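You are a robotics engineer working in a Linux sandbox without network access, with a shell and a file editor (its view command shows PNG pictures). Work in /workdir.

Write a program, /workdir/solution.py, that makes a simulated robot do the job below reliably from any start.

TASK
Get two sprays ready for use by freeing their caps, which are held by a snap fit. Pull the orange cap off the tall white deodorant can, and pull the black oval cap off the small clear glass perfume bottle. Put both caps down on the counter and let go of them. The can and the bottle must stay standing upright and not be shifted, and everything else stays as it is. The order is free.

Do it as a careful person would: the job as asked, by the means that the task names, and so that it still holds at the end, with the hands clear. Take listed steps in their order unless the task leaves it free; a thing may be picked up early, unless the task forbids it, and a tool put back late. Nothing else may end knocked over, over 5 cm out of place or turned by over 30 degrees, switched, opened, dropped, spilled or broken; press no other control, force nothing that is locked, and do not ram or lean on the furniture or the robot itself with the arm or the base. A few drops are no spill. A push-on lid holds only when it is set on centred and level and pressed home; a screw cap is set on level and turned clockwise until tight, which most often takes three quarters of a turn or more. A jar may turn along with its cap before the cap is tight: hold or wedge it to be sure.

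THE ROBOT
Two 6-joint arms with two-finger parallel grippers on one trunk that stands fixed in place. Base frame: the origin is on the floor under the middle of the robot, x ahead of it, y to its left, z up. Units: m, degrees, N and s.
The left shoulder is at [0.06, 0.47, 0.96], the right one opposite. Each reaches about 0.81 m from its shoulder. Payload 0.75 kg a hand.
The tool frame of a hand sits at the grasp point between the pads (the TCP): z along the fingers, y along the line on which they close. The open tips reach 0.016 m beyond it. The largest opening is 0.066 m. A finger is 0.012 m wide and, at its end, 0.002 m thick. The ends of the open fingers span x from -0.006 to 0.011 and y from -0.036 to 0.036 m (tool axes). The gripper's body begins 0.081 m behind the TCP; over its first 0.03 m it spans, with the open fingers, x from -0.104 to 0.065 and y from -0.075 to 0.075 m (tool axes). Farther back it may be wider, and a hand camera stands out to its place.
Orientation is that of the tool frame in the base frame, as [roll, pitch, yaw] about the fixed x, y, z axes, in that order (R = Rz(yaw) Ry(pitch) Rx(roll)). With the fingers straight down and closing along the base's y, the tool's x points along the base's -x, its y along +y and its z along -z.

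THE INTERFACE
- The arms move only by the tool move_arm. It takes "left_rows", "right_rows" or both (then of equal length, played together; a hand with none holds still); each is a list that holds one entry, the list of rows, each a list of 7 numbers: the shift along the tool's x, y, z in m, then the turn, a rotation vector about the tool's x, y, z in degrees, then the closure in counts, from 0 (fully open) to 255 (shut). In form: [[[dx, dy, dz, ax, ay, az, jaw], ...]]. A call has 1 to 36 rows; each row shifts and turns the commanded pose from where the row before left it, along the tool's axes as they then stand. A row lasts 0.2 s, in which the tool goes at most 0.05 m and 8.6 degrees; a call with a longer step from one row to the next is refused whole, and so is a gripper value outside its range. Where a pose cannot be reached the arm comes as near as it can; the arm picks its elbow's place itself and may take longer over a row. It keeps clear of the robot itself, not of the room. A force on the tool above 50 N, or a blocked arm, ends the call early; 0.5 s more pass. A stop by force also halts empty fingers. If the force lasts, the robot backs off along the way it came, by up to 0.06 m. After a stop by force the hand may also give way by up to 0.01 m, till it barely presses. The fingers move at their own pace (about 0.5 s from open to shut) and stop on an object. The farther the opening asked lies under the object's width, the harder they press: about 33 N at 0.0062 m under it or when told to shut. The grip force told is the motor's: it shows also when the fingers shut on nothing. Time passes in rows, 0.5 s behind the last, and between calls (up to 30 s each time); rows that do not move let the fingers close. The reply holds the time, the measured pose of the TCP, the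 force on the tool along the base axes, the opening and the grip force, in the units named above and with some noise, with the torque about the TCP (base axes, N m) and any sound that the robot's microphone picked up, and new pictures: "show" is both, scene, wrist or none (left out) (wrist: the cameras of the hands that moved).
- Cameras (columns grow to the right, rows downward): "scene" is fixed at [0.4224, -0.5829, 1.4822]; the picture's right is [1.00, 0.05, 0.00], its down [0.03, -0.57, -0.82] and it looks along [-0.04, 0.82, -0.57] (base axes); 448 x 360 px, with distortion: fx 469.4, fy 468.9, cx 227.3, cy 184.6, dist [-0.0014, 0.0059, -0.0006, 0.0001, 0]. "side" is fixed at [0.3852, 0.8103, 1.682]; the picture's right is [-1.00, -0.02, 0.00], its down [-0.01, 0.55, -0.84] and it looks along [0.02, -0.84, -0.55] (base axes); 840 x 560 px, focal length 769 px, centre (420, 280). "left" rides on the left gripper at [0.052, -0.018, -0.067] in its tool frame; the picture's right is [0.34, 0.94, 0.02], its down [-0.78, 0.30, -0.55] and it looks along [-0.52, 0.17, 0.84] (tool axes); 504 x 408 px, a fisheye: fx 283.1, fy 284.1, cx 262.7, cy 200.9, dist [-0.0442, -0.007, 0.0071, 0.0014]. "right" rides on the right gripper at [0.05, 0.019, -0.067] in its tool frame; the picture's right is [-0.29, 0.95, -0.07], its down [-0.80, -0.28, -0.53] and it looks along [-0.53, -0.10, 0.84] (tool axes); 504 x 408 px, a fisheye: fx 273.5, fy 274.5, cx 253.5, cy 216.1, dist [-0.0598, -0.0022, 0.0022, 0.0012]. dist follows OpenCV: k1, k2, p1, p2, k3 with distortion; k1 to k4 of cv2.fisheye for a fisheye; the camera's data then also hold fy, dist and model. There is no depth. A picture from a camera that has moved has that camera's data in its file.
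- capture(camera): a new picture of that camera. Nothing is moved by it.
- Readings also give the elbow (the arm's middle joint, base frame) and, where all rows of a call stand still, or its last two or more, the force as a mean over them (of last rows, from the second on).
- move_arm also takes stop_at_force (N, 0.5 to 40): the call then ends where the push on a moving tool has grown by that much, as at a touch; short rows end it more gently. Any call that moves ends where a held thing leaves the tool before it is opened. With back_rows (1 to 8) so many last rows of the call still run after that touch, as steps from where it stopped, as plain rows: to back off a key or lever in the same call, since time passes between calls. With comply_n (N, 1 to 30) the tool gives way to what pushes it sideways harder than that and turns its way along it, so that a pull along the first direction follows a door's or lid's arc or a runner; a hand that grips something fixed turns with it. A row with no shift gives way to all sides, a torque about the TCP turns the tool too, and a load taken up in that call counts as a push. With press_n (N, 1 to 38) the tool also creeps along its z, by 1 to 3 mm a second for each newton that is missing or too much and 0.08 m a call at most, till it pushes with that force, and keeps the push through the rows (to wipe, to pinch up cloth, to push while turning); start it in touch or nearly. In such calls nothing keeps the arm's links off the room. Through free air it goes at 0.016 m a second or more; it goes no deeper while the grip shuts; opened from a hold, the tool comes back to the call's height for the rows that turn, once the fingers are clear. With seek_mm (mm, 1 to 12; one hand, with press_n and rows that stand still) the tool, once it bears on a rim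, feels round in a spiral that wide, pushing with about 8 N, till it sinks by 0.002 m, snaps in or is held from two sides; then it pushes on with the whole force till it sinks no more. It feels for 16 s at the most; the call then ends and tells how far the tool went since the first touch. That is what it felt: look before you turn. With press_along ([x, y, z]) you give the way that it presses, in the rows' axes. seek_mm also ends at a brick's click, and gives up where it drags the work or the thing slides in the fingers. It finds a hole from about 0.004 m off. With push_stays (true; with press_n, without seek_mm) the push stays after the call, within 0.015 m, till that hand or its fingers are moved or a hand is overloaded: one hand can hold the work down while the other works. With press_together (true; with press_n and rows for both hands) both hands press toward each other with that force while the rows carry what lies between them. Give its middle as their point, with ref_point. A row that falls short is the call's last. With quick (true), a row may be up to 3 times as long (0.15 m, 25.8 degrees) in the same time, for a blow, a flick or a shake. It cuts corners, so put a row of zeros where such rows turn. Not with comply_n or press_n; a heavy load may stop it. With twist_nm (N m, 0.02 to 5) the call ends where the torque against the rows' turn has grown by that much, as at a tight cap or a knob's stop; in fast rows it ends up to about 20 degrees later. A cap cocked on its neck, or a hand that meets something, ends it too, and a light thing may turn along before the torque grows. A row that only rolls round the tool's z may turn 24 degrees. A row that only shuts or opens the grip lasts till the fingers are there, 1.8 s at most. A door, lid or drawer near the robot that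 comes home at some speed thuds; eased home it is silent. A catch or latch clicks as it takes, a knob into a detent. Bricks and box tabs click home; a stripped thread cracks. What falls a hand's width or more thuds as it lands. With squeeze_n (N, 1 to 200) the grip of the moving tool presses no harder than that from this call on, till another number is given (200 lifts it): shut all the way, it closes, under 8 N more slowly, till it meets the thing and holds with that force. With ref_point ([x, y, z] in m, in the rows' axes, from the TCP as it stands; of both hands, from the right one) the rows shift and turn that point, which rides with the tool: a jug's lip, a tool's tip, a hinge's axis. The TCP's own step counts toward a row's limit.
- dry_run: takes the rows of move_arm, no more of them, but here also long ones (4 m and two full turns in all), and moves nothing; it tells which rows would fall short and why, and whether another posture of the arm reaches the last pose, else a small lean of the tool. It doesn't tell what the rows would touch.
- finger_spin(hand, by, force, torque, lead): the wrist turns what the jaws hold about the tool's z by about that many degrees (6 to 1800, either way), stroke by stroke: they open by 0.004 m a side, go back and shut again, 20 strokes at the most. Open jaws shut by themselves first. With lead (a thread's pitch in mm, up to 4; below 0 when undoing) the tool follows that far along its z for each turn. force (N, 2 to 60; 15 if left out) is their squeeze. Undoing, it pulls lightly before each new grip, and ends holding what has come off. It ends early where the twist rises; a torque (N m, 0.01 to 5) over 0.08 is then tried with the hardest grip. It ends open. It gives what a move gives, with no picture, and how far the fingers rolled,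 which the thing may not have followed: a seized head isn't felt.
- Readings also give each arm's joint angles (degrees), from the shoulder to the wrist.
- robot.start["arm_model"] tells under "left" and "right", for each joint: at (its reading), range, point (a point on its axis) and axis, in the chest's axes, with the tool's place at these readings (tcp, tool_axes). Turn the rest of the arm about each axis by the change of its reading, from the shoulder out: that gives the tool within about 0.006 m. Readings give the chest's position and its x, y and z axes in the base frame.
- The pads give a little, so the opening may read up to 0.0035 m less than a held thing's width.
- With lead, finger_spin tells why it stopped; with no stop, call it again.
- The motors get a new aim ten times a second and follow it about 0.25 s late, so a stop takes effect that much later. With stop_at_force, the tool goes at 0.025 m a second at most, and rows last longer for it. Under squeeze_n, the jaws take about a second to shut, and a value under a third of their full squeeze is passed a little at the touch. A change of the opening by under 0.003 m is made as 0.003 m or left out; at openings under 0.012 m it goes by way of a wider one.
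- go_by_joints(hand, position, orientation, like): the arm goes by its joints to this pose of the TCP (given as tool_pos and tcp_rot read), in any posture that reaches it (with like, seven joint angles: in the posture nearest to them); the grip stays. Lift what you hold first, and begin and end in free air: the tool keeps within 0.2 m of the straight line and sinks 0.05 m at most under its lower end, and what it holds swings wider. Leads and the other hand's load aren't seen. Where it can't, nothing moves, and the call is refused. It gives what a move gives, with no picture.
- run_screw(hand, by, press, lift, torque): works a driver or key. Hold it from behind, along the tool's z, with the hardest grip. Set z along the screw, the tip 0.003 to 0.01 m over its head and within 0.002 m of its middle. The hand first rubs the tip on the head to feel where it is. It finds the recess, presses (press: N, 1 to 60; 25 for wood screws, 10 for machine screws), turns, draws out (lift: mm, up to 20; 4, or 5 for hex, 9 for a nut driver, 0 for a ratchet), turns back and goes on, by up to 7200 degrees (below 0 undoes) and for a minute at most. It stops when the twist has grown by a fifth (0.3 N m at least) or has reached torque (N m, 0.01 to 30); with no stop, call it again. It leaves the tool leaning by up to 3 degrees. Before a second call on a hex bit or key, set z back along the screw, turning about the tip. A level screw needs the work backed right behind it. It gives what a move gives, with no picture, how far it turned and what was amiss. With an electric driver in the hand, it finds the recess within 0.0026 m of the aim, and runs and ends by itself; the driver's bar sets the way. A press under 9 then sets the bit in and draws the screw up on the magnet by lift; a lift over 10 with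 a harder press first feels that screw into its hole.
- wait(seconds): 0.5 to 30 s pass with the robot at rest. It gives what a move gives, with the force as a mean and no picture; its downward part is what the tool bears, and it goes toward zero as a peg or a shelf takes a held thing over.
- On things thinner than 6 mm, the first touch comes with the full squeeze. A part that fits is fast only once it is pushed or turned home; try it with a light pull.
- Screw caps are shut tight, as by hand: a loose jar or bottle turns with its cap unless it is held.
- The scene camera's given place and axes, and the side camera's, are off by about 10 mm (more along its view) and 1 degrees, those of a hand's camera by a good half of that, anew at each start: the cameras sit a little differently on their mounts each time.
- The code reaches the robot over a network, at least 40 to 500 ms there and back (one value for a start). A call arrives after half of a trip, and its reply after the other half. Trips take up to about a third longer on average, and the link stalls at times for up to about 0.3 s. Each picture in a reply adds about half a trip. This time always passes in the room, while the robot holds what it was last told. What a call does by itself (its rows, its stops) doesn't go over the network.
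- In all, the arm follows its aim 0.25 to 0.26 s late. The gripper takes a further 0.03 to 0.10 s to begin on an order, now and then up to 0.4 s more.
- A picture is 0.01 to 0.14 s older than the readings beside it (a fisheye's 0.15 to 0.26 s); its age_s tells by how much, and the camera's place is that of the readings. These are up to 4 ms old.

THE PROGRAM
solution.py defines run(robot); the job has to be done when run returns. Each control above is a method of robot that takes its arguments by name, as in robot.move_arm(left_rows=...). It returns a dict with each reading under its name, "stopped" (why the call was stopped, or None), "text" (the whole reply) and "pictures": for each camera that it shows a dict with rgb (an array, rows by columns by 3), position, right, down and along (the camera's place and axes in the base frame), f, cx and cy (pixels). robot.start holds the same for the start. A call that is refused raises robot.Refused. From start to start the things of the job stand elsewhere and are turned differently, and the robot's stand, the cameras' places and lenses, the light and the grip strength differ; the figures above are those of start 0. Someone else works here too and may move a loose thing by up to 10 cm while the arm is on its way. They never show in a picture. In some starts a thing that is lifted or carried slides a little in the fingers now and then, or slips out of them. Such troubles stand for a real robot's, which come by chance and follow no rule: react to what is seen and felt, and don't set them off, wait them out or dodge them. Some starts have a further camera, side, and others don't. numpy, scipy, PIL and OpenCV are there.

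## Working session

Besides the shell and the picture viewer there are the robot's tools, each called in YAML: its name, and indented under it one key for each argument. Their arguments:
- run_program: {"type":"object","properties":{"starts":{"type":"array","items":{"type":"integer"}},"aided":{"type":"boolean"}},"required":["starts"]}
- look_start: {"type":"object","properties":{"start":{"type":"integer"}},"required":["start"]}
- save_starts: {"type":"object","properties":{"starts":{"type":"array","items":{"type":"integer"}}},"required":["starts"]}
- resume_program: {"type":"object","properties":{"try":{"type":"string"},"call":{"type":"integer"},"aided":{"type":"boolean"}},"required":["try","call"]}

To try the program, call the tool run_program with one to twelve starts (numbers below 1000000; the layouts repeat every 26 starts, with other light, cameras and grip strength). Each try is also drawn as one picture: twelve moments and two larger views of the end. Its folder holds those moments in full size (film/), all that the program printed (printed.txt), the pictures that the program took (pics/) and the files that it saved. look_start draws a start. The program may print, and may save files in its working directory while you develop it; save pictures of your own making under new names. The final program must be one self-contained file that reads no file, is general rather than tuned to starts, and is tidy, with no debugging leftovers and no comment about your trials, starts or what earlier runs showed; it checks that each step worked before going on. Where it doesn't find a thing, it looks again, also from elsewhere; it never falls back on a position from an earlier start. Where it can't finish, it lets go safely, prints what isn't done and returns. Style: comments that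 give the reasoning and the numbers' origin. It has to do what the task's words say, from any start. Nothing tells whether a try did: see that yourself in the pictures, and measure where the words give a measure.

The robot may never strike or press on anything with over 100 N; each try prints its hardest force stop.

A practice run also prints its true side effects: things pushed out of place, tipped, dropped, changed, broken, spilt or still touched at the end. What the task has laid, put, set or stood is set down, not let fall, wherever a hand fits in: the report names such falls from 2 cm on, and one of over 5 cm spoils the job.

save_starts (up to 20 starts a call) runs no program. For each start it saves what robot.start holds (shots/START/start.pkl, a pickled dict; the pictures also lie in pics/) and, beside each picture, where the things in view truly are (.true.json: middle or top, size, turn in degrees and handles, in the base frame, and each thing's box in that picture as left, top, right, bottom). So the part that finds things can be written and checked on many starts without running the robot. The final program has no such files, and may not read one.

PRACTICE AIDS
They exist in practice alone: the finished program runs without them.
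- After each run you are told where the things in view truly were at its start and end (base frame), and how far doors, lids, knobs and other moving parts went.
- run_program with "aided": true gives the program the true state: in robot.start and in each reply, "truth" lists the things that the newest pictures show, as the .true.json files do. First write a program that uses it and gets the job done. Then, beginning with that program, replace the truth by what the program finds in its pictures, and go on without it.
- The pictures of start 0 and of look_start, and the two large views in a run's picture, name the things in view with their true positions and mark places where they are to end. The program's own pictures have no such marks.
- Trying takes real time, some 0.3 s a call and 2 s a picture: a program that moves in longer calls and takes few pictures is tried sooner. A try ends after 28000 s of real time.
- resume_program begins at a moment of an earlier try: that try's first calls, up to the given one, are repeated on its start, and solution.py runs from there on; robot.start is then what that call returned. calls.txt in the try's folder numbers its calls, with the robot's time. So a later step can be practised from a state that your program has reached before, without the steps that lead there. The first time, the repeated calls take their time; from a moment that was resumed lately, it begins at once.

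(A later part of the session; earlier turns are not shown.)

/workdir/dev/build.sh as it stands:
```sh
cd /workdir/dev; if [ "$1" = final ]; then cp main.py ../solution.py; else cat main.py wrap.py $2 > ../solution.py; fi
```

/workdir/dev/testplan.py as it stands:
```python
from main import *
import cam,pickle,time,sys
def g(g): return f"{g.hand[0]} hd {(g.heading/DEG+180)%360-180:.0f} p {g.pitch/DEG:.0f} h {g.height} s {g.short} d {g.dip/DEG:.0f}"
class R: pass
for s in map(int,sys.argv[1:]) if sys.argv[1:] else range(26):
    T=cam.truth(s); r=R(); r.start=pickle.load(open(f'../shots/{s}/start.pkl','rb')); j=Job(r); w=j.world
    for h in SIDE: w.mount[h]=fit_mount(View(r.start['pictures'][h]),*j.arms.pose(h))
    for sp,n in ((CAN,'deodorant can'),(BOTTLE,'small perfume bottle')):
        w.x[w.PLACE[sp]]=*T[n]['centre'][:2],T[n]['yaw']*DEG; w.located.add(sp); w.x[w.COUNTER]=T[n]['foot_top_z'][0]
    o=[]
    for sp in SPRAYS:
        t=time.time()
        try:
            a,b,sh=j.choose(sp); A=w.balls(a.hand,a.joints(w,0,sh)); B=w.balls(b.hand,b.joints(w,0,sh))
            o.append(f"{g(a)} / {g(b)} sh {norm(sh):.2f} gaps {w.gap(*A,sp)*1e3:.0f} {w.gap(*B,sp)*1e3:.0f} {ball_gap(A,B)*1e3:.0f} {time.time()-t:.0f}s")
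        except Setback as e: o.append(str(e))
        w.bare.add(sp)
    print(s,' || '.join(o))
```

```bash
cd /workdir/dev && wc -l main.py wrap.py testplan.py build.sh && sed -n 1,420p main.py
```

```text
 1093 main.py
   59 wrap.py
   18 testplan.py
    1 build.sh
 1171 total
"""Pull the snap caps off a deodorant can and a perfume bottle and put them on the counter.

One hand holds the spray where it stands while the other pulls its cap straight up.
The joint readings are off by degrees, which would push a spray over, so every hand
picture also calibrates its arm: the fingers show where the camera sits, the room's
edges show its tilt, and a cap of known size shows its distance.

Lengths are in m and angles in radians, unless a name or a comment says otherwise.
"""
import itertools
from dataclasses import dataclass, replace

import cv2
import numpy as np
from scipy.optimize import least_squares
from scipy.spatial.transform import Rotation

DEG = np.pi / 180
UP = np.array([0.0, 0.0, 1.0])
SIDE = {"left": 1, "right": -1}  # sign of y on that arm's side
OTHER = {"left": "right", "right": "left"}


class Setback(Exception):
    """A step did not work; the text says what was seen or felt."""


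# ---------------------------------------------------------------- geometry

def turn(axis, angle):
    """Rotation matrices about the x, y or z axis (0, 1, 2) for an array of angles."""
    i, j = (axis + 1) % 3, (axis + 2) % 3
    m = np.zeros(np.shape(angle) + (3, 3))
    m[..., axis, axis] = 1
    m[..., i, i] = m[..., j, j] = np.cos(angle)
    m[..., j, i] = np.sin(angle)
    m[..., i, j] = -m[..., j, i]
    return m


def rotvec(matrix):
    return Rotation.from_matrix(matrix).as_rotvec()


def rotmat(vector):
    return Rotation.from_rotvec(vector).as_matrix()


def norm(v):
    return np.linalg.norm(v, axis=-1)


def unit(v):
    return v / (norm(v)[..., None] + 1e-12)


def grid(*axes):
    return np.stack(np.meshgrid(*axes, indexing="ij"), -1).reshape(-1, len(axes))


def pointing(heading, pitch):
    """Tool axes with the fingers `pitch` below level, closing level, the big housing on top."""
    return turn(2, heading) @ turn(1, pitch + 90 * DEG)


# ---------------------------------------------------------------- the arm

# Link lengths and the upper arm's built-in crook follow from robot.start["arm_model"].
UPPER_ARM, FOREARM, HAND = 0.30585, 0.300, 0.1997
CROOK = 11.23 * DEG
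SHOULDER = {h: np.array([0.06, 0.47 * s, 0.96]) for h, s in SIDE.items()}
# Joints: waist, shoulder, elbow, forearm roll, wrist bend, hand roll. Their ranges are cut
# so that elbow and wrist never straighten: there the robot could flip to another posture.
JOINT_MIN = np.array([-120, -60, 17, -160, 9, -160]) * DEG
JOINT_MAX = np.array([120, 69, 150, 160, 123, 160]) * DEG
# Servo stiffness in N m/rad, from the force read against the lag while pressing.
STIFFNESS = np.array([150, 240, 350, 55, 125, 30])
OPEN, SHUT, FULL_OPENING = 0, 255, 0.066


def links(q):
    """Elbow, wrist and TCP as seen from the shoulder, and the tool's axes."""
    waist = turn(2, q[..., 0])
    elbow = UPPER_ARM * (waist @ turn(1, q[..., 1] + CROOK - 90 * DEG))[..., 0]
    fore = waist @ turn(1, q[..., 1] + q[..., 2] - 90 * DEG)
    wrist = elbow + FOREARM * fore[..., 0]
    axes = fore @ turn(0, q[..., 3]) @ turn(1, q[..., 4]) @ turn(0, q[..., 5]) @ turn(1, 90 * DEG)
    return elbow, wrist, wrist + HAND * axes[..., 2], axes


def solve_joints(tcp, axes):
    """Joints (elbow up, wrist bend positive) for a TCP seen from the shoulder; NaN if none."""
    wrist = tcp - HAND * axes[..., 2]
    d = norm(wrist)
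    with np.errstate(invalid="ignore"):
        rise = np.arccos((UPPER_ARM**2 + d**2 - FOREARM**2) / (2 * UPPER_ARM * d))
        bend = np.arccos((d**2 - UPPER_ARM**2 - FOREARM**2) / (2 * UPPER_ARM * FOREARM))
    waist = np.arctan2(wrist[..., 1], wrist[..., 0])
    shoulder = 90 * DEG - CROOK - rise - np.arcsin(wrist[..., 2] / d)
    elbow = bend + CROOK
    m = turn(1, 90 * DEG - shoulder - elbow) @ turn(2, -waist) @ axes @ turn(1, -90 * DEG)
    return np.stack([waist, shoulder, elbow, np.arctan2(m[..., 1, 0], -m[..., 2, 0]),
                     np.arccos(m[..., 0, 0].clip(-1, 1)),
                     np.arctan2(m[..., 0, 1], m[..., 0, 2])], -1)


def in_range(q, slack=0.0):
    return ((q >= JOINT_MIN - slack) & (q <= JOINT_MAX + slack)).all(-1)


def link_rates(q):
    """How elbow, wrist, TCP and tool axes move per radian of each joint (6 x 3 each)."""
    step = 1e-5
    now, then = links(q), links(q + step * np.eye(6))
    shifts = [(b - a) / step for a, b in zip(now[:3], then[:3])]
    return *shifts, rotvec(then[3] @ now[3].T) / step


def lag(q, direction):
    """How far the joints rest from their command after moving in `direction` (-1, 0, 1 each).

    Sag and friction both grow with the weight on a joint. The figures (degrees, and degrees
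    per N m of the arm's lumped masses in kg) were fitted to the readings of free moves.
    """
    elbow, wrist, tcp, _ = link_rates(q)
    weight = -9.81 * (1.1 * elbow + 1.19 * wrist + 0.49 * tcp)[:, 2]
    sag = [0, 0.26, 0, 0, 0, 0] + weight * [0, 0.109, 0.093, 0.56, 0.19, 0]
    friction = [0.16, 0.38, 0, 0.18, 0.11, 0.23] + abs(weight) * [0, 0.077, 0.087, 0, 0.24, 0]
    return (sag - direction * friction) * DEG


# Balls (x, y, z, radius in mm, tool frame) that cover the hand, from the stated spans and
# its outline in the pictures. A finger's y counts from its pad.
FINGER_BALLS = np.array([[3, 3, 11, 5], [-3, 6, -2, 6], [7, 6, -2, 6], [-6, 11, -17, 9],
                         [10, 11, -17, 9], [-10, 20, -38, 15], [12, 20, -38, 15],
                         [-10, 20, -62, 16], [12, 20, -62, 16]]) / 1000
BODY_BALLS = np.array([[x, y, -98, 23] for x in (-12, 14) for y in (-57, -20, 20, 57)]
                      + [[-5, 0, -135, 32], [-10, 0, -168, 34], [-83, 0, -108, 32],
                         [-50, 0, -125, 18]]) / 1000
FINGER_COUNT = 2 * len(FINGER_BALLS)
# Straight edges of an open finger's outline as its own camera sees them (ends in mm, tool
# frame), triangulated from both hands' pictures and scaled to the stated opening.
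FINGER_EDGES = np.array([[[-24.3, 39.2, -47.1], [-1.4, 33, 16]], [[-1.4, 33, 16], [8.1, 33, 16]],
                         [[8.1, 35, 16], [15.6, 51.1, -21.2]]]) / 1000
PAD_X = 0.002  # a pad's middle lies this far along the tool's x


# ---------------------------------------------------------------- the sprays

def oval_solid(heights, half_widths, half_depths):
    """Surface points of a stack of ellipses given in mm."""
    a = np.linspace(0, 2 * np.pi, 40, endpoint=False)
    return np.concatenate([np.c_[w * np.cos(a), d * np.sin(a), np.full(len(a), z)]
                           for z, w, d in zip(heights, half_widths, half_depths)]) / 1000


@dataclass(frozen=True, eq=False)
class Spray:
    """A spray's measures. Heights count from the counter; cap outlines are traced from pictures."""
    name: str
    oval: bool  # flat with a black cap, as against round with an orange one
    cap_shape: np.ndarray  # about the cap's middle
    cap_middle: float
    cap_half_height: float
    radius: float
    bare_top: float
    hold_heights: tuple
    pull_height: float
    body_widths: tuple  # across the narrow and the wide way
    cap_widths: tuple


ORANGE_RADII = (18.94, 18.88, 18.0, 16.91, 16.05, 14.73, 12.2, 4.43)
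# The fingertips reach 17 mm below the grip, so the can's cap is taken 22 mm above the rim.
CAN = Spray("deodorant can", False,
            oval_solid((-17.5, -8, 2, 8, 12, 14.5, 16.3, 17.5), ORANGE_RADII, ORANGE_RADII),
            cap_middle=0.1965, cap_half_height=0.0175, radius=0.023, bare_top=0.189,
            hold_heights=(0.07, 0.085, 0.10, 0.12, 0.14), pull_height=0.201,
            body_widths=(0.046, 0.046), cap_widths=(0.035, 0.039))
# The bottle is held just under its shoulders, which keeps the hand's camera off the counter.
BOTTLE = Spray("perfume bottle", True,
               oval_solid((-22.5, -20, -16, -10, -3, 4, 10, 15, 19, 21.5, 22.5),
                          (7.6, 9.44, 12.05, 14.31, 15.35, 15.03, 13.63, 11.28, 8.23, 4.15, 1),
                          (7.7, 8.59, 8.72, 8.77, 8.75, 8.75, 8.78, 8.8, 8.13, 4.52, 0.8)),
               cap_middle=0.078, cap_half_height=0.0225, radius=0.02, bare_top=0.062,
               hold_heights=(0.033,), pull_height=0.078,
               body_widths=(0.023, 0.037), cap_widths=(0.018, 0.032))
SPRAYS = (BOTTLE, CAN)


# ---------------------------------------------------------------- pictures

def sample(image, uv):
    """Bilinear values of a float image at an array of pixel positions."""
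    flat = np.asarray(uv, np.float32).reshape(-1, 1, 2)
    most = 32000  # cv2.remap takes no longer maps
    parts = [cv2.remap(image, flat[i:i + most], None, cv2.INTER_LINEAR,
                       borderMode=cv2.BORDER_REPLICATE) for i in range(0, len(flat), most)]
    return np.concatenate(parts).reshape(np.shape(uv)[:-1] + image.shape[2:])


def blur(image, sigma):
    return cv2.GaussianBlur(image.astype(np.float32), (0, 0), sigma)


def find_edges(field, uv, outward, reach):
    """Offset (px) along each normal at which `field` falls most, and that fall over 2 px."""
    t = np.arange(-reach - 1, reach + 1.01, 0.5)
    profile = sample(field, uv[:, None] + t[:, None] * outward[:, None])
    fall, t = profile[:, :-4] - profile[:, 4:], t[2:-2]
    k = (fall * np.exp(-0.5 * (t / reach) ** 2))[:, 1:-1].argmax(1) + 1
    before, peak, after = (fall[np.arange(len(k)), k + i] for i in (-1, 0, 1))
    between = 0.25 * (after - before) / np.maximum(2 * peak - before - after, 1e-6)
    return t[k] + between.clip(-0.5, 0.5), peak


class View:
    """A picture, its camera, and how much each pixel looks like either cap."""

    def __init__(self, picture):
        self.position = np.array(picture["position"], float)
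        axes = np.array([picture[k] for k in ("right", "down", "along")], float).T
        self.axes = rotmat(rotvec(axes))
        self.focal = np.array([picture["f"], picture.get("fy", picture["f"])])
        self.centre = np.array([picture["cx"], picture["cy"]])
        self.fisheye = picture.get("model") == "fisheye"
        self.dist = list(picture.get("dist", []))[:4 if self.fisheye else 2]
        self.hand = self.joints = None
        rgb = np.asarray(picture["rgb"], np.float32)
        self.gray = rgb @ np.float32([0.299, 0.587, 0.114])
        # Counter and tiles are the bright part of any picture, so they serve as white.
        white = np.percentile(self.gray, 85)
        bright = self.gray > 0.7 * white
        self.light = self.gray / white
        self.colour = blur(rgb, 0.7) / np.median(rgb[bright] / self.light[bright, None], 0)
        # The orange cap is 0.3 to 0.4 redder than green (log ratio; the 0.12 calms dark
        # pixels). The black cap has a quarter of white's brightness.
        redness = np.log((self.colour[..., 0] + 0.12) / (self.colour[..., 1] + 0.12))
        self.likeness = {CAN: (redness / 0.3).clip(0, 1.2),
                         BOTTLE: ((0.8 - self.light) / 0.55).clip(0, 1.1)}
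        self.hidden = np.pad(np.zeros_like(self.gray)[3:-3, 3:-3], 3, constant_values=1)

    def distort(self, t):
        return t * (1 + sum(k * t ** (2 * i + 2) for i, k in enumerate(self.dist)))

    def pixels(self, local):
        """Pixels of points given in the camera's own axes."""
        r, z = norm(local[..., :2]), local[..., 2]
        t = np.arctan2(r, z) if self.fisheye else (r / np.maximum(z, 1e-6)).clip(0, 1.5)
        return unit(local[..., :2]) * self.distort(t)[..., None] * self.focal + self.centre

    def project(self, points):
        return self.pixels((points - self.position) @ self.axes)

    def rays(self, uv):
        """Unit directions in the base frame through these pixels."""
        xy = (uv - self.centre) / self.focal
        t = r = norm(xy)[..., None] + 1e-9
        for _ in range(6):
            t = t * r / self.distort(t)
        angle = t if self.fisheye else np.arctan(t)
        return np.concatenate([unit(xy) * np.sin(angle), np.cos(angle)], -1) @ self.axes.T

    def hide(self, points):
        """Mark what lies behind the convex body with these corners as unseen."""
        hull = cv2.convexHull(self.project(points).round().astype(np.int32))
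        cv2.fillConvexPoly(self.hidden, hull, 1)

    def shows(self, points):
        return sample(self.hidden, self.project(points)) < 0.5


def fit_mount(view, tcp, axes):
    """Place and axes of a hand's camera in the tool frame, from the open fingers' outline.

    Also gives the share of that outline that was met.
    """
    place, facing = axes.T @ (view.position - tcp), axes.T @ view.axes
    points, along = np.array([(a + t * (b - a), side * 0.01 * (b - a)) for side in (1, -1)
                              for (a, b), n in zip(FINGER_EDGES * [1, side, 1], (14, 5, 12))
                              for t in np.linspace(0, 1, n + 2)[1:-1]]).transpose(1, 0, 2)

    def pixels(x, p=points):
        return view.pixels((p - place - x[:3]) @ facing @ rotmat(x[3:]))

    def misses(x, edge, weight):
        return np.r_[((pixels(x) - edge) * outward).sum(1) * weight / 0.3, x / spread]

    spread = np.repeat([0.005, 0.5 * DEG], 3)  # the stated error of the camera's data
    x = np.zeros(6)
    outward = unit(pixels(x, points + along) - pixels(x))[:, ::-1] * [1, -1]
    dark = -np.minimum(view.light, 0.6)
    shifts = grid(*[np.linspace(-0.015, 0.015, 16)] * 3)
    uv, soft = pixels(x, points - shifts[:, None]), blur(dark, 3)
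    contrast = sample(soft, uv - 4 * outward) - sample(soft, uv + 4 * outward)
    x[:3] = shifts[contrast.mean(1).argmax()]
    for reach in (10, 5, 3, 3):
        offset, fall = find_edges(dark, pixels(x), outward, reach)
        edge, weight = pixels(x) + offset[:, None] * outward, (fall / 0.1).clip(0, 1)
        x = least_squares(misses, x, x_scale=spread, loss="soft_l1", f_scale=2,
                          args=(edge, weight)).x
    return place + x[:3], facing @ rotmat(x[3:]), (weight * (abs(offset) < 0.7)).mean()


def fit_room(view):
    """The turn that lines a view up with the room's tiles and edges, and its covariance."""
    log = np.log(view.gray + 10)
    crisp = (128 + 400 * (log - blur(log, 4))).clip(0, 255).astype(np.uint8)  # tile joints are faint
    ends = cv2.createLineSegmentDetector().detect(crisp)[0].reshape(-1, 2, 2)
    near_robot = cv2.dilate(np.float32(blur(view.light, 2) < 0.43), np.ones((21, 21)))
    ends = ends[(norm(ends[:, 0] - ends[:, 1]) > 12) & (sample(near_robot, ends.mean(1)) < 0.5)]
    # A line along a room axis spans, with the camera, a plane that contains that axis.
    rays = view.rays(ends)
    planes = np.cross(rays[:, 0], rays[:, 1])
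    length, planes = norm(planes), unit(planes)
    lever = np.sqrt(1 - unit(rays.sum(1)) ** 2).clip(0.25)
    noise = np.hypot(0.4 / (length * view.focal[0]), 0.006)
    tilts = np.arange(-9, 9.1, 1.5) * DEG
    turns = rotmat(grid(tilts, tilts, np.arange(-15, 15.1, 1.5) * DEG))
    miss = (abs(planes @ turns.transpose(0, 2, 1)) / lever).min(-1) / np.hypot(noise, 0.015)
    best = turns[(np.exp(-miss**2 / 2) @ length).argmax()]
    for _ in range(15):
        turned = planes @ best.T
        axis = np.eye(3)[(abs(turned) / lever).argmin(1)]
        scale = (lever * axis).sum(1) * noise
        miss, rate = (turned * axis).sum(1) / scale, np.cross(turned, axis) / scale[:, None]
        weight = 1 / (1 + (miss / 2) ** 2) ** 2
        information = rate.T @ (weight[:, None] * rate) + 100 * np.eye(3)
        best = rotmat(-np.linalg.solve(information, rate.T @ (weight * miss))) @ best
    return best, np.linalg.inv(information)


@dataclass
class Sighting:
    view: View
    middle: np.ndarray
    yaw: float
    covariance: np.ndarray  # of x, y, z and yaw
    match: float  # share of the outline met: 0.8 to 1 for a cap in clear view


def across(ray):
    """Level and upward directions at right angles to a line of sight."""
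    level = unit(np.cross(ray, UP))
    return level, np.cross(level, ray)


def cap_guesses(view, spray, low, high, count):
    """Places in the box low..high where a blob of the cap's colour, size and outline shows."""
    field = blur(view.likeness[spray], 0.8)
    nearest = max(0.06, norm(view.position - view.position.clip(low, high)))
    farthest = norm(np.maximum(abs(view.position - low), abs(view.position - high)))
    places = [np.empty((0, 3))]
    for distance in np.exp(np.arange(np.log(nearest), np.log(farthest) + 0.08, 0.08)):
        step = max(1, 0.003 * view.focal[0] / distance)
        uv = grid(*[np.arange(0, n, step) for n in field.shape[::-1]]).astype(int)
        rays = view.rays(uv[(field * (1 - view.hidden))[uv[:, 1], uv[:, 0]] > 0.55])
        to_height = ((low[2] + high[2]) / 2 - view.position[2]) / rays[:, 2:]
        points = view.position + rays * to_height.clip(distance / 1.04, distance * 1.04)
        places.append(points[((points > low) & (points < high)).all(1)])
    places = np.concatenate(places)
    if not len(places):
        return []
    level, upward = across(unit(places - view.position)[:, None])
    a = np.linspace(0, 2 * np.pi, 16, endpoint=False)[:, None]
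    spokes = unit(level * np.cos(a) + 0.6 * upward * np.sin(a))
    # Neither cap reaches 29 mm from its middle, which rules out the inside of bigger things.
    apart = (sample(field, view.project(places[:, None] + 0.029 * spokes)) < 0.5).mean(1) > 0.35
    if not apart.any():
        return []
    places, spokes = places[apart], spokes[apart].astype(np.float32)
    pixel = norm(places - view.position) / view.focal[0]
    gap = np.maximum(0.0028, 1.3 * pixel)[:, None, None] * spokes
    score = np.zeros(len(places))
    for yaw in np.arange(4 if spray.oval else 1) * 45 * DEG:
        shape = np.float32(spray.cap_shape[::3] @ turn(2, yaw).T)
        rim = places[:, None] + shape[(spokes @ shape.T).argmax(-1)]
        contrast = sample(field, view.project(rim - gap)) - sample(field, view.project(rim + gap))
        score = np.maximum(score, contrast.clip(-0.1, 0.7).mean(1))
    guesses, uv = [], view.project(places)
    while len(guesses) < count and score.max() > 0.2:
        k = score.argmax()
        guesses.append(places[k])
        score[norm(uv - uv[k]) * pixel[k] < 0.015] = 0
    return guesses


def cap_outline(view, shape, middle):
    """48 points of `shape` evenly along its outline, their pixels and outward normals."""
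    ray, points = unit(middle - view.position), shape + middle - view.position
    flat = points @ np.array(across(ray)).T / (points @ ray)[:, None]
    hull = cv2.convexHull(np.float32(1000 * flat), returnPoints=False)[:, 0]
    hull = np.r_[hull, hull[0]]
    way = np.r_[0, np.cumsum(norm(np.diff(flat[hull], axis=0)))]
    even = np.linspace(0, way[-1], 48, endpoint=False)
    rim = np.stack([np.interp(even, way, column) for column in shape[hull].T], 1)
    uv = view.project(rim + middle)
    normal = unit(np.roll(uv, -1, 0) - np.roll(uv, 1, 0))[:, ::-1] * [1, -1]
    return rim, uv, normal * np.sign(((uv - uv.mean(0)) * normal).sum())


def fit_cap(view, spray, middle, yaw, height):
    """Move the upright cap's outline onto the edges in the picture."""
    x, expected = np.r_[middle, yaw], np.r_[middle[:2], height, yaw]
    prior = 1 / np.array([0.1, 0.1, 0.015, 0.7]) ** 2
    scale = view.focal[0] / norm(middle - view.position)  # px per m
    for reach in np.maximum(2, scale * np.array([5, 4, 3, 2, 2, 1.5, 1.5, 1.5]) / 1000):
        rim, uv, outward = cap_outline(view, spray.cap_shape @ turn(2, x[3]).T, x[:3])
        seen = view.shows(1.1 * rim + x[:3])
        if not spray.oval:
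            # From below, the can's rim hides the cap's foot: it juts out by up to 13 mm.
            ray = x[:3] - spray.cap_half_height * UP - view.position
            seen &= rim[:, 2] + spray.cap_half_height >= 0.013 * ray[2] / norm(ray[:2])
        offset, fall = find_edges(view.likeness[spray], uv, outward, reach)
        sharp = (fall / 0.25).clip(0, 1) * seen
        moves = [*np.eye(3), np.cross(UP, rim) * spray.oval]
        rate = np.stack([((view.project(rim + x[:3] + 1e-4 * m) - uv) * outward).sum(1) / 1e-4
                         for m in moves], 1)
        weight = (sharp / 0.7 / (1 + (offset / (0.3 * reach)) ** 2)) ** 2
        information = rate.T @ (weight[:, None] * rate) + np.diag(prior)
```

```bash
cd /workdir/dev && sed -n 420,860p main.py
```

```text
        information = rate.T @ (weight[:, None] * rate) + np.diag(prior)
        step = np.linalg.solve(information, rate.T @ (weight * offset) + prior * (expected - x))
        x += step / max(1, norm(step[:3]) / 0.015, abs(step[3]) / 0.3)
    met = sharp * np.exp(-0.5 * (offset / max(0.5, 0.0005 * scale)) ** 2)
    return Sighting(view, x[:3], x[3], np.linalg.inv(information),
                    met.sum() / max(seen.sum(), 0.6 * len(seen)))


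def find_caps(view, spray, middle, span, count):
    """Sightings of the cap within `span` of `middle`, the best first."""
    found = []
    for guess in cap_guesses(view, spray, middle - span, middle + span, count):
        fits = [fit_cap(view, spray, guess, yaw, middle[2])
                for yaw in np.arange(6 if spray.oval else 1) * 30 * DEG]
        found.append(max(fits, key=lambda s: s.match))
    found = [s for s in found if (abs(s.middle - middle) < span).all()]
    return sorted(found, key=lambda s: -s.match)


# ---------------------------------------------------------------- what is known

class World:
    """A Kalman filter over the arms' errors and the sprays' places, and the room they leave."""

    OFFSETS = {"left": slice(0, 6), "right": slice(6, 12)}  # true less read joint angles
    BASE = {"left": slice(12, 15), "right": slice(15, 18)}  # true less stated shoulder
    PLACE = {CAN: slice(18, 21), BOTTLE: slice(21, 24)}  # x, y, yaw of the wide way
    COUNTER, ROOM_YAW = 24, 25
    CELL = 0.005
    MAP_X, MAP_Y = np.arange(0.2, 0.85, CELL), np.arange(-0.6, 0.6, CELL)

    def __init__(self):
        self.x = np.zeros(26)
        spread = np.zeros(26)
        for hand in SIDE:
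            # Of the stated 2 to 6 degrees, most lies in the two roll joints.
            spread[self.OFFSETS[hand]] = np.array([1.1, 0.5, 0.6, 4, 1.2, 2.5]) * DEG
            spread[self.BASE[hand]] = 0.004
        # The usual height of a vanity top, as a wide first guess for the search.
        self.x[self.COUNTER], spread[self.COUNTER] = 0.86, 0.03
        spread[self.ROOM_YAW] = 10 * DEG
        self.covariance = np.diag(spread**2)
        self.mount = {}  # hand: camera's place and axes in the tool frame, and their quality
        self.located = set()
        self.bare = set()  # sprays whose cap is off
        self.laid = {}  # spray: where its cap lies
        self.free = self.to_clutter = None  # distance maps of the counter

    @property
    def counter(self):
        return self.x[self.COUNTER]

    def foot(self, spray):
        return np.r_[self.x[self.PLACE[spray]][:2], self.counter]

    def yaw(self, spray):
        return self.x[self.PLACE[spray]][2]

    def shoulder(self, hand):
        return SHOULDER[hand] + self.x[self.BASE[hand]]

    def heading(self, hand, point):
        """Direction from an arm's shoulder to a point, seen from above."""
        d = point - self.shoulder(hand)
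        return np.arctan2(d[..., 1], d[..., 0])

    def tool(self, hand, q, x=None):
        """True TCP and tool axes at the joint readings q."""
        x = self.x if x is None else x
        _, _, tcp, axes = links(q + x[self.OFFSETS[hand]])
        return tcp + SHOULDER[hand] + x[self.BASE[hand]], axes

    def joints(self, hand, tcp, axes):
        """Joint readings that truly put the tool there."""
        return solve_joints(tcp - self.shoulder(hand), axes) - self.x[self.OFFSETS[hand]]

    def camera(self, view, x=None):
        tcp, axes = self.tool(view.hand, view.joints, x)
        place, facing, _ = self.mount[view.hand]
        return tcp + axes @ place, axes @ facing

    def update(self, miss, noise):
        """Take in that miss(x) is zero within `noise`, unless that is five sigmas off."""
        now = miss(self.x)
        rate = np.stack([(miss(self.x + 1e-6 * e) - now) / 1e-6 for e in np.eye(len(self.x))], 1)
        inverse = np.linalg.inv(rate @ self.covariance @ rate.T + noise)
        if now @ inverse @ now > 25:
            return False
        gain = self.covariance @ rate.T @ inverse
        self.x = self.x - gain @ now
        self.covariance = self.covariance - gain @ rate @ self.covariance
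        self.covariance = (self.covariance + self.covariance.T) / 2
        return True

    def see_room(self, view):
        """Correct the arm's errors by the room's edges in a hand picture."""
        # Play and flex add about 0.1 degrees and half a millimetre from pose to pose.
        for part, drift in ((self.OFFSETS[view.hand], 0.05 * DEG), (self.BASE[view.hand], 0.0005)):
            self.covariance[part, part] += np.eye(part.stop - part.start) * drift**2
        view.position, view.axes = self.camera(view)
        to_room, noise = fit_room(view)
        seen = to_room @ view.axes
        self.update(lambda x: rotvec(turn(2, x[self.ROOM_YAW]) @ self.camera(view, x)[1] @ seen.T),
                    4 * noise + np.diag(np.array([0.35, 0.35, 1]) * DEG) ** 2)
        view.position, view.axes = self.camera(view)

    def see_cap(self, spray, sighting):
        """Take in a hand camera's sighting; False if the spray cannot be where it was."""
        view = sighting.view
        line = sighting.middle - view.position

        def miss(x):
            position, axes = self.camera(view, x)
            change = axes @ view.axes.T
            *xy, yaw = x[self.PLACE[spray]]
            yaw_miss = sighting.yaw + rotvec(change)[2] - yaw
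            return np.r_[position + change @ line - [*xy, x[self.COUNTER] + spray.cap_middle],
                         ((yaw_miss + np.pi / 2) % np.pi - np.pi / 2) * spray.oval]

        # Beyond the fit's own scatter: 0.3 degrees in bearing, 1.2 % in range, 2 degrees in yaw.
        noise = sighting.covariance + np.diag([0.005 * norm(line)] * 3 + [2 * DEG]) ** 2
        noise[:3, :3] += 0.012**2 * np.outer(line, line)
        return self.update(miss, noise / min(1, sighting.match / 0.85) ** 6)

    def relocate(self, spray, sighting):
        """Forget where the spray was, and start anew from this sighting."""
        part = self.PLACE[spray]
        self.x[part] = *sighting.middle[:2], sighting.yaw
        self.covariance[part, :] = self.covariance[:, part] = 0
        self.covariance[part, part] = np.diag([0.05, 0.05, 1.0]) ** 2
        self.located.add(spray)

    def map_counter(self, views):
        """Find the bare counter: what looks plain and pale from more than one side."""
        cells = grid(self.MAP_X, self.MAP_Y, [self.counter]).reshape(len(self.MAP_X), -1, 3)
        to_spray = np.min([norm(cells - self.foot(s)) for s in self.located], 0)
        plain_votes, seen_votes = np.zeros((2,) + to_spray.shape)
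        for view in views:
            seen = view.shows(cells)
            if (seen & (to_spray < 0.15)).sum() < 200:
                continue
            colour = np.log(sample(view.colour, view.project(cells)) + 0.05)
            colour -= np.percentile(colour[seen & (to_spray < 0.15)], 65, axis=0)
            light = colour.mean(-1)
            edge = cv2.morphologyEx(light, cv2.MORPH_GRADIENT, np.ones((3, 3)))
            plain_votes += seen & (np.ptp(colour, axis=-1) < 0.12) & (light > -0.3) & (edge < 0.2)
            seen_votes += seen
        plain = (plain_votes >= np.maximum(2, 0.3 * seen_votes)) | (to_spray < 0.035)
        # Things lie behind the sprays; what isn't counter in front of them is the floor.
        behind = cells[..., 0] > min(self.foot(s)[0] for s in self.located)
        self.free, self.to_clutter = (self.CELL * cv2.distanceTransform(np.uint8(m), cv2.DIST_L2, 5)
                                      for m in (plain, plain | ~behind))

    def on_map(self, values, points):
        cell = (points[..., [1, 0]] - [self.MAP_Y[0], self.MAP_X[0]]) / self.CELL
        return sample(values, cell)

    def balls(self, hand, q, opening=FULL_OPENING, carrying=False):
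        """Middles and radii of balls that cover the arm, the fingers first."""
        finger = FINGER_BALLS + [0, opening / 2, 0, 0]
        place, facing, _ = self.mount[hand]
        camera = np.r_[place - 0.008 * facing[:, 2], 0.013]  # a 16 mm cube behind its lens
        local = np.vstack([finger, finger * [1, -1, 1, 1], BODY_BALLS, camera]
                          + [[0, 0, 0, 0.025]] * carrying)
        elbow, wrist, tcp, axes = links(q + self.x[self.OFFSETS[hand]])
        elbow, wrist, tcp = (p[..., None, :] for p in (elbow, wrist, tcp))
        forearm = wrist + np.linspace(0, 1, 11)[:, None] * (elbow - wrist)
        middles = np.concatenate([tcp + local[:, :3] @ axes.swapaxes(-1, -2), forearm], -2)
        return middles + self.shoulder(hand), np.r_[local[:, 3], [0.03] * 9, 0.045, 0.05]

    def gap(self, middles, radii, target=None):
        """Least distance from the balls to any thing; the fingers may straddle `target`."""
        height = middles[..., 2] - self.counter

        def to_post(aside, top):
            return np.hypot(np.maximum(aside, 0), np.maximum(height - top, 0)) - radii

        gaps = [np.ones_like(height)]
        for spray in self.located:
            top = spray.bare_top if spray in self.bare else spray.cap_middle + spray.cap_half_height
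            gaps.append(to_post(norm(middles[..., :2] - self.foot(spray)[:2]) - spray.radius, top))
            if spray is target:
                gaps[-1][..., :FINGER_COUNT] = 1
        gaps += [to_post(norm(middles[..., :2] - p[:2]) - 0.03, 0.045) for p in self.laid.values()]
        return np.min(gaps, 0).min(-1)

    def headroom(self, middles, radii):
        """Least height of the balls over the counter, and least distance to what lies on it."""
        height = middles[..., 2] - self.counter
        aside = 1.0 if self.to_clutter is None else self.on_map(self.to_clutter, middles)
        over = np.maximum(height - 0.045, 0)  # the brushes and the sponge are lower than that
        return (height - radii).min(-1), (np.hypot(aside, over) - radii).min(-1)


def ball_gap(a, b):
    """Least distance between two sets of balls."""
    (p, p_radii), (q, q_radii) = a, b
    square = (p**2).sum(-1)[..., None] + (q**2).sum(-1)[..., None, :] - 2 * p @ q.swapaxes(-1, -2)
    return (np.sqrt(abs(square)) - p_radii[:, None] - q_radii).min((-1, -2))


def crowding(gap, ample, least):
    """A cost that is 0 for an ample gap, 1 at the least one, and endless below that."""
    return np.where(gap >= least, (np.maximum(ample - gap, 0) / (ample - least)) ** 2, np.inf)


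# ---------------------------------------------------------------- planning

STANDOFF = 0.06  # before an approach the fingertips are 2 cm short of the can
LIFT = 0.04  # how far the pulling hand springs up as the cap lets go


@dataclass
class Grip:
    """How a hand takes a spray. The numbers may be arrays, to weigh many grips at once."""
    hand: str
    spray: Spray
    heading: float  # from the bottle's wide way; for the can, from the base's x
    pitch: float
    height: float
    short: float  # how far toward the fingertips the spray's axis lies
    dip: float  # extra pitch at the standoff, which keeps the wrist of a stretched arm bent

    def joints(self, world, back=0.0, shift=(0, 0, 0)):
        """Joint readings at the grip, or a share `back` of the way out to the standoff."""
        axes = pointing(self.heading + world.yaw(self.spray) * self.spray.oval,
                        self.pitch + back * self.dip)
        tcp = (world.foot(self.spray) + shift + np.multiply.outer(self.height, UP)
               - PAD_X * axes[..., 0]
               - np.asarray(self.short + back * STANDOFF)[..., None] * axes[..., 2])
        return world.joints(self.hand, tcp, axes)


def good_grips(world, spray, hand, pulling, shift):
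    """The cheapest grips that one hand can reach and come in to: (cost, grip, balls) each."""
    radial = world.heading(hand, world.foot(spray)) - world.yaw(spray) * spray.oval
    if spray.oval and not pulling:
        headings = np.arange(4) * 90 * DEG  # square to the glass, or the grip would turn it
    else:
        headings = radial + np.arange(-80, 81, 4) * DEG
    pitches = np.arange(-4, 73, 4) if pulling else np.arange(0, 45, 2 if spray.oval else 4)
    table = grid(headings, pitches * DEG, [spray.pull_height] if pulling else spray.hold_heights,
                 [-0.002, 0.003, 0.007], np.array([0, 12, 24]) * DEG)
    grips = Grip(hand, spray, *table.T)
    way = [grips.joints(world, back, shift * pulling) for back in (1, 0.75, 0.5, 0.3, 0.15, 0)]
    way = np.stack(way + [grips.joints(world, 0, shift)], 1)
    if pulling:
        way[:, -1, 1] -= LIFT / norm(world.foot(spray) - world.shoulder(hand))
    usable = in_range(way).all(1) & (abs(np.diff(way, axis=1)).max((1, 2)) < 35 * DEG)
    if not usable.any():
        return []
    table, way = table[usable], way[usable]
    heading, pitch, height, short, dip = table.T
    middles, radii = world.balls(hand, way)
    over_counter, to_clutter = (g.min(1) for g in world.headroom(middles, radii))
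    cost = (8 * crowding(world.gap(middles[:, :-1], radii, spray).min(1), 0.035, 0.007)
            + 3 * crowding(over_counter, 0.02, 0.006)
            + 4 * crowding(to_clutter, 0.015, -0.03)
            + crowding(way[..., 4].min(1), 25 * DEG, 0) + crowding(way[..., 2].min(1), 35 * DEG, CROOK)
            + 3 * ((short + 0.002) / 0.009) ** 2 + dip + 0.1 * abs(way[:, -1, 3]))
    if pulling:
        # A steep hand can stand the cap up, and the oval cap sits best taken by its faces.
        cost += 1.0 * crowding(pitch, 44 * DEG, -10 * DEG) + 3 * spray.oval * np.sin(heading) ** 2
    else:
        cost += 5 * height + 0.5 * spray.oval * np.sin(heading) ** 2
    best = {}
    for k in np.argsort(cost):
        if np.isfinite(cost[k]) and len(best) < 150:
            best.setdefault(tuple(table[k, :3]), k)
    return [(cost[k], Grip(hand, spray, *table[k]), (middles[k, -2:], radii)) for k in best.values()]


def plan_grips(world, spray, shift):
    """The best (cost, holding grip, pulling grip), or None."""
    plans = []
    for hand in SIDE:
        holds = good_grips(world, spray, hand, False, shift)
        pulls = good_grips(world, spray, OTHER[hand], True, shift) if holds else []
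        if not pulls:
            continue
        pull_costs = np.array([cost for cost, _, _ in pulls])
        pull_balls = np.array([balls[0] for _, _, balls in pulls]), pulls[0][2][1]
        for cost, hold, (middles, radii) in holds:
            apart = ball_gap(pull_balls, (middles[-1], radii)).min(1)
            total = cost + pull_costs + 6 * crowding(apart, 0.025, 0.004)
            plans.append((total.min(), hold, pulls[total.argmin()][1]))
    return min((p for p in plans if np.isfinite(p[0])), key=lambda p: p[0], default=None)


def plan_route(world, hand, start, goal, other, opening, carrying):
    """Joint waypoints from start to goal that keep clear of the things and the other arm.

    Either end may first be raised, drawn in or swung aside; the cheapest such way wins.
    """
    def clearance(q):
        balls = world.balls(hand, q, opening, carrying)
        over_counter, to_clutter = world.headroom(*balls)
        # Heights are known better than the rest; tall things stand beyond x = 0.68.
        return np.min([world.gap(*balls), ball_gap(balls, other), over_counter + 0.01,
                       to_clutter + 0.02, (0.70 - balls[0][..., 0] - balls[1]).min(-1)], 0)

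    def length(a, b):
        return norm(links(a)[2] - links(b)[2]) + 0.1 * norm(a - b)

    def cost(a, b):
        steps = int(length(a, b) / 0.012) + 3
        near = crowding(clearance(np.linspace(a, b, steps)), 0.06, least)
        return length(a, b) * (1 + 20 * near.mean()) if np.isfinite(near).all() else np.inf

    least = min(0.02, clearance(np.array([start, goal])).min() - 0.003)
    detours = np.array([[swing, -rise - fold, 1.6 * fold, 0, 0, 0] for swing, rise, fold
                        in grid([0, -10, 10], [0, 6, 14, 28], [0, 10, 25])]) * DEG
    firsts, lasts = ([(cost(end, end + d), end + d) for d in detours
                      if not d.any() or in_range(end + d, 4 * DEG)] for end in (start, goal))
    pairs = sorted(((a + b, length(p, q), p, q) for (a, p), (b, q)
                    in itertools.product(firsts, lasts)), key=lambda pair: pair[0] + pair[1])
    best, route = np.inf, None
    for ends, shortest, p, q in pairs:
        if ends + shortest >= best:
            break
        total = ends + cost(p, q)
        if total < best:
            best, route = total, [p, q, goal]
    if route is None:
        raise Setback(f"the {hand} arm has no clear way")
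    return route


# ---------------------------------------------------------------- moving

class Arms:
    """Drives the soft arms along joint waypoints, leading each joint by its expected lag."""

    def __init__(self, robot):
        self.robot = robot
        self.reply = robot.start
        self.jaw = dict.fromkeys(SIDE, OPEN)
        self.command = {h: self.pose(h) for h in SIDE}
        self.direction = {h: np.zeros(6, int) for h in SIDE}
        # What the lag model misses, learnt for each direction (0, 1, -1) and joint.
        self.trim = {h: np.zeros((3, 6)) for h in SIDE}

    def pose(self, hand):
        axes = Rotation.from_euler("xyz", self.reply[f"{hand}_tcp_rot"], degrees=True)
        return np.array(self.reply[f"{hand}_tool_pos"]), axes.as_matrix()

    def opening(self, hand):
        return self.reply[f"{hand}_opening"]

    def joints(self, hand):
        """Joint readings, mirrored to one convention and refined by the finer TCP reading."""
        q = np.delete(self.reply[f"{hand}_joint angles"], 2) * DEG
        q[[0, 3, 5]] *= -SIDE[hand]
        rate = link_rates(q)[2]
        miss = self.pose(hand)[0] - SHOULDER[hand] - links(q)[2]
        return q + rate @ np.linalg.solve(rate.T @ rate + 0.01 * np.eye(3), miss)

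    def command_for(self, hand, q, push=0.0):
        """The pose to command so that the joints rest at q and push up with `push` newtons."""
        direction = self.direction[hand]
        lead = self.trim[hand][direction, range(6)] - lag(q, direction)
        _, _, tcp, axes = links(q + lead + push * link_rates(q)[2][:, 2] / STIFFNESS)
        return tcp + SHOULDER[hand], axes

    def anchor(self, hand):
        """Rise by 3 cm to an absolute pose: rows count from the command, which can't be read."""
        tcp, axes = self.pose(hand)
        self.command[hand] = tcp + 0.03 * UP, axes
        self.reply = self.robot.go_by_joints(
            hand=hand, position=self.command[hand][0].tolist(),
            orientation=self.reply[f"{hand}_tcp_rot"], like=self.reply[f"{hand}_joint angles"])

    def send(self, poses, **options):
        """Play the lists of command poses of one or both hands together, and come to rest."""
        rows = {h: [] for h in poses}
        for targets in zip(*poses.values()):
            steps = {h: (self.command[h][1].T @ (tcp - self.command[h][0]),
                         rotvec(self.command[h][1].T @ axes)) for h, (tcp, axes) in zip(poses, targets)}
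            # A row may go 0.05 m and 8.6 degrees.
            parts = 1 + int(max(max(norm(s) / 0.045, norm(r) / (8 * DEG)) for s, r in steps.values()))
            for h, (shift, spin) in steps.items():
                rows[h] += [np.r_[rotmat(-spin * k / parts) @ shift / parts, spin / DEG / parts]
                            for k in range(parts)]
            self.command.update(zip(poses, targets))
        rows = {h: [r.tolist() + [self.jaw[h]] for r in rows[h] + [np.zeros(6)] * 2] for h in rows}
        for first in range(0, max(map(len, rows.values())), 36):
            self.reply = self.robot.move_arm(
                **{f"{h}_rows": [rows[h][first:first + 36]] for h in rows}, **options)
            if self.reply["stopped"]:
                if "now the measured" in self.reply["stopped"]:
                    self.command.update({h: self.pose(h) for h in rows})
                raise Setback(self.reply["stopped"])

    def follow(self, hand, waypoints, pace=0.03):
        """Go through joint waypoints by about `pace` metres a row."""
        poses, here = [], self.joints(hand)
        for there in waypoints:
            change = there - here
            moving = abs(change) > 0.12 * DEG
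            self.direction[hand][moving] = np.sign(change[moving])
            way = max(norm(links(there)[2] - links(here)[2]), 0.25 * abs(change).max())
            poses += [self.command_for(hand, q)
                      for q in np.linspace(here, there, int(np.ceil(way / pace)) + 1)]
            here = there
        self.send({hand: poses})

    def settle(self, hand, goal, within):
        """Correct until the TCP is within these level (along, across) and upright distances."""
        for tries_left in range(5, -1, -1):
            q = self.joints(hand)
            (_, _, tcp, axes), (_, _, goal_tcp, goal_axes) = links(q), links(goal)
            miss, closing = goal_tcp - tcp, goal_axes[:, 1]
            excess = abs(np.array([np.cross(closing, UP), closing, UP]) @ miss) / within
            if excess.max() < 1 or not tries_left:
                return excess.max()
            # Position counts far more than turn here; the damping spares a stretched elbow.
            _, _, shift_rate, turn_rate = link_rates(q)
            rate = np.c_[shift_rate, 0.04 * turn_rate]
            change = rate @ np.linalg.solve(rate.T @ rate + 0.03**2 * np.eye(6),
                                            np.r_[miss, 0.04 * rotvec(goal_axes @ axes.T)])
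            direction = self.direction[hand]
            self.trim[hand][direction, range(6)] += (0.8 * change).clip(-0.7 * DEG, 0.7 * DEG)
            moving = abs(change) * norm(shift_rate) > 0.0007
            direction[moving] = np.sign(change[moving])
            self.send({hand: [self.command_for(hand, goal)]})

    def set_jaw(self, hand, jaw, **options):
        self.jaw[hand] = jaw
        self.send({hand: [self.command[hand]] * 2}, **options)


# ---------------------------------------------------------------- the job

# Where a hand looks over the counter from: x, y toward its own side, heading toward the
# middle and pitch in degrees. At LOOKOUT_Z the fingertips clear the can by 10 cm.
LOOKOUTS = ((0.34, 0.10, 5, 72), (0.33, 0.27, 35, 62), (0.45, 0.20, 50, 80),
            (0.30, 0.20, -15, 65), (0.42, 0.36, 75, 60), (0.28, 0.33, 20, 75))
LOOKOUT_Z = 1.21


class Job:
```

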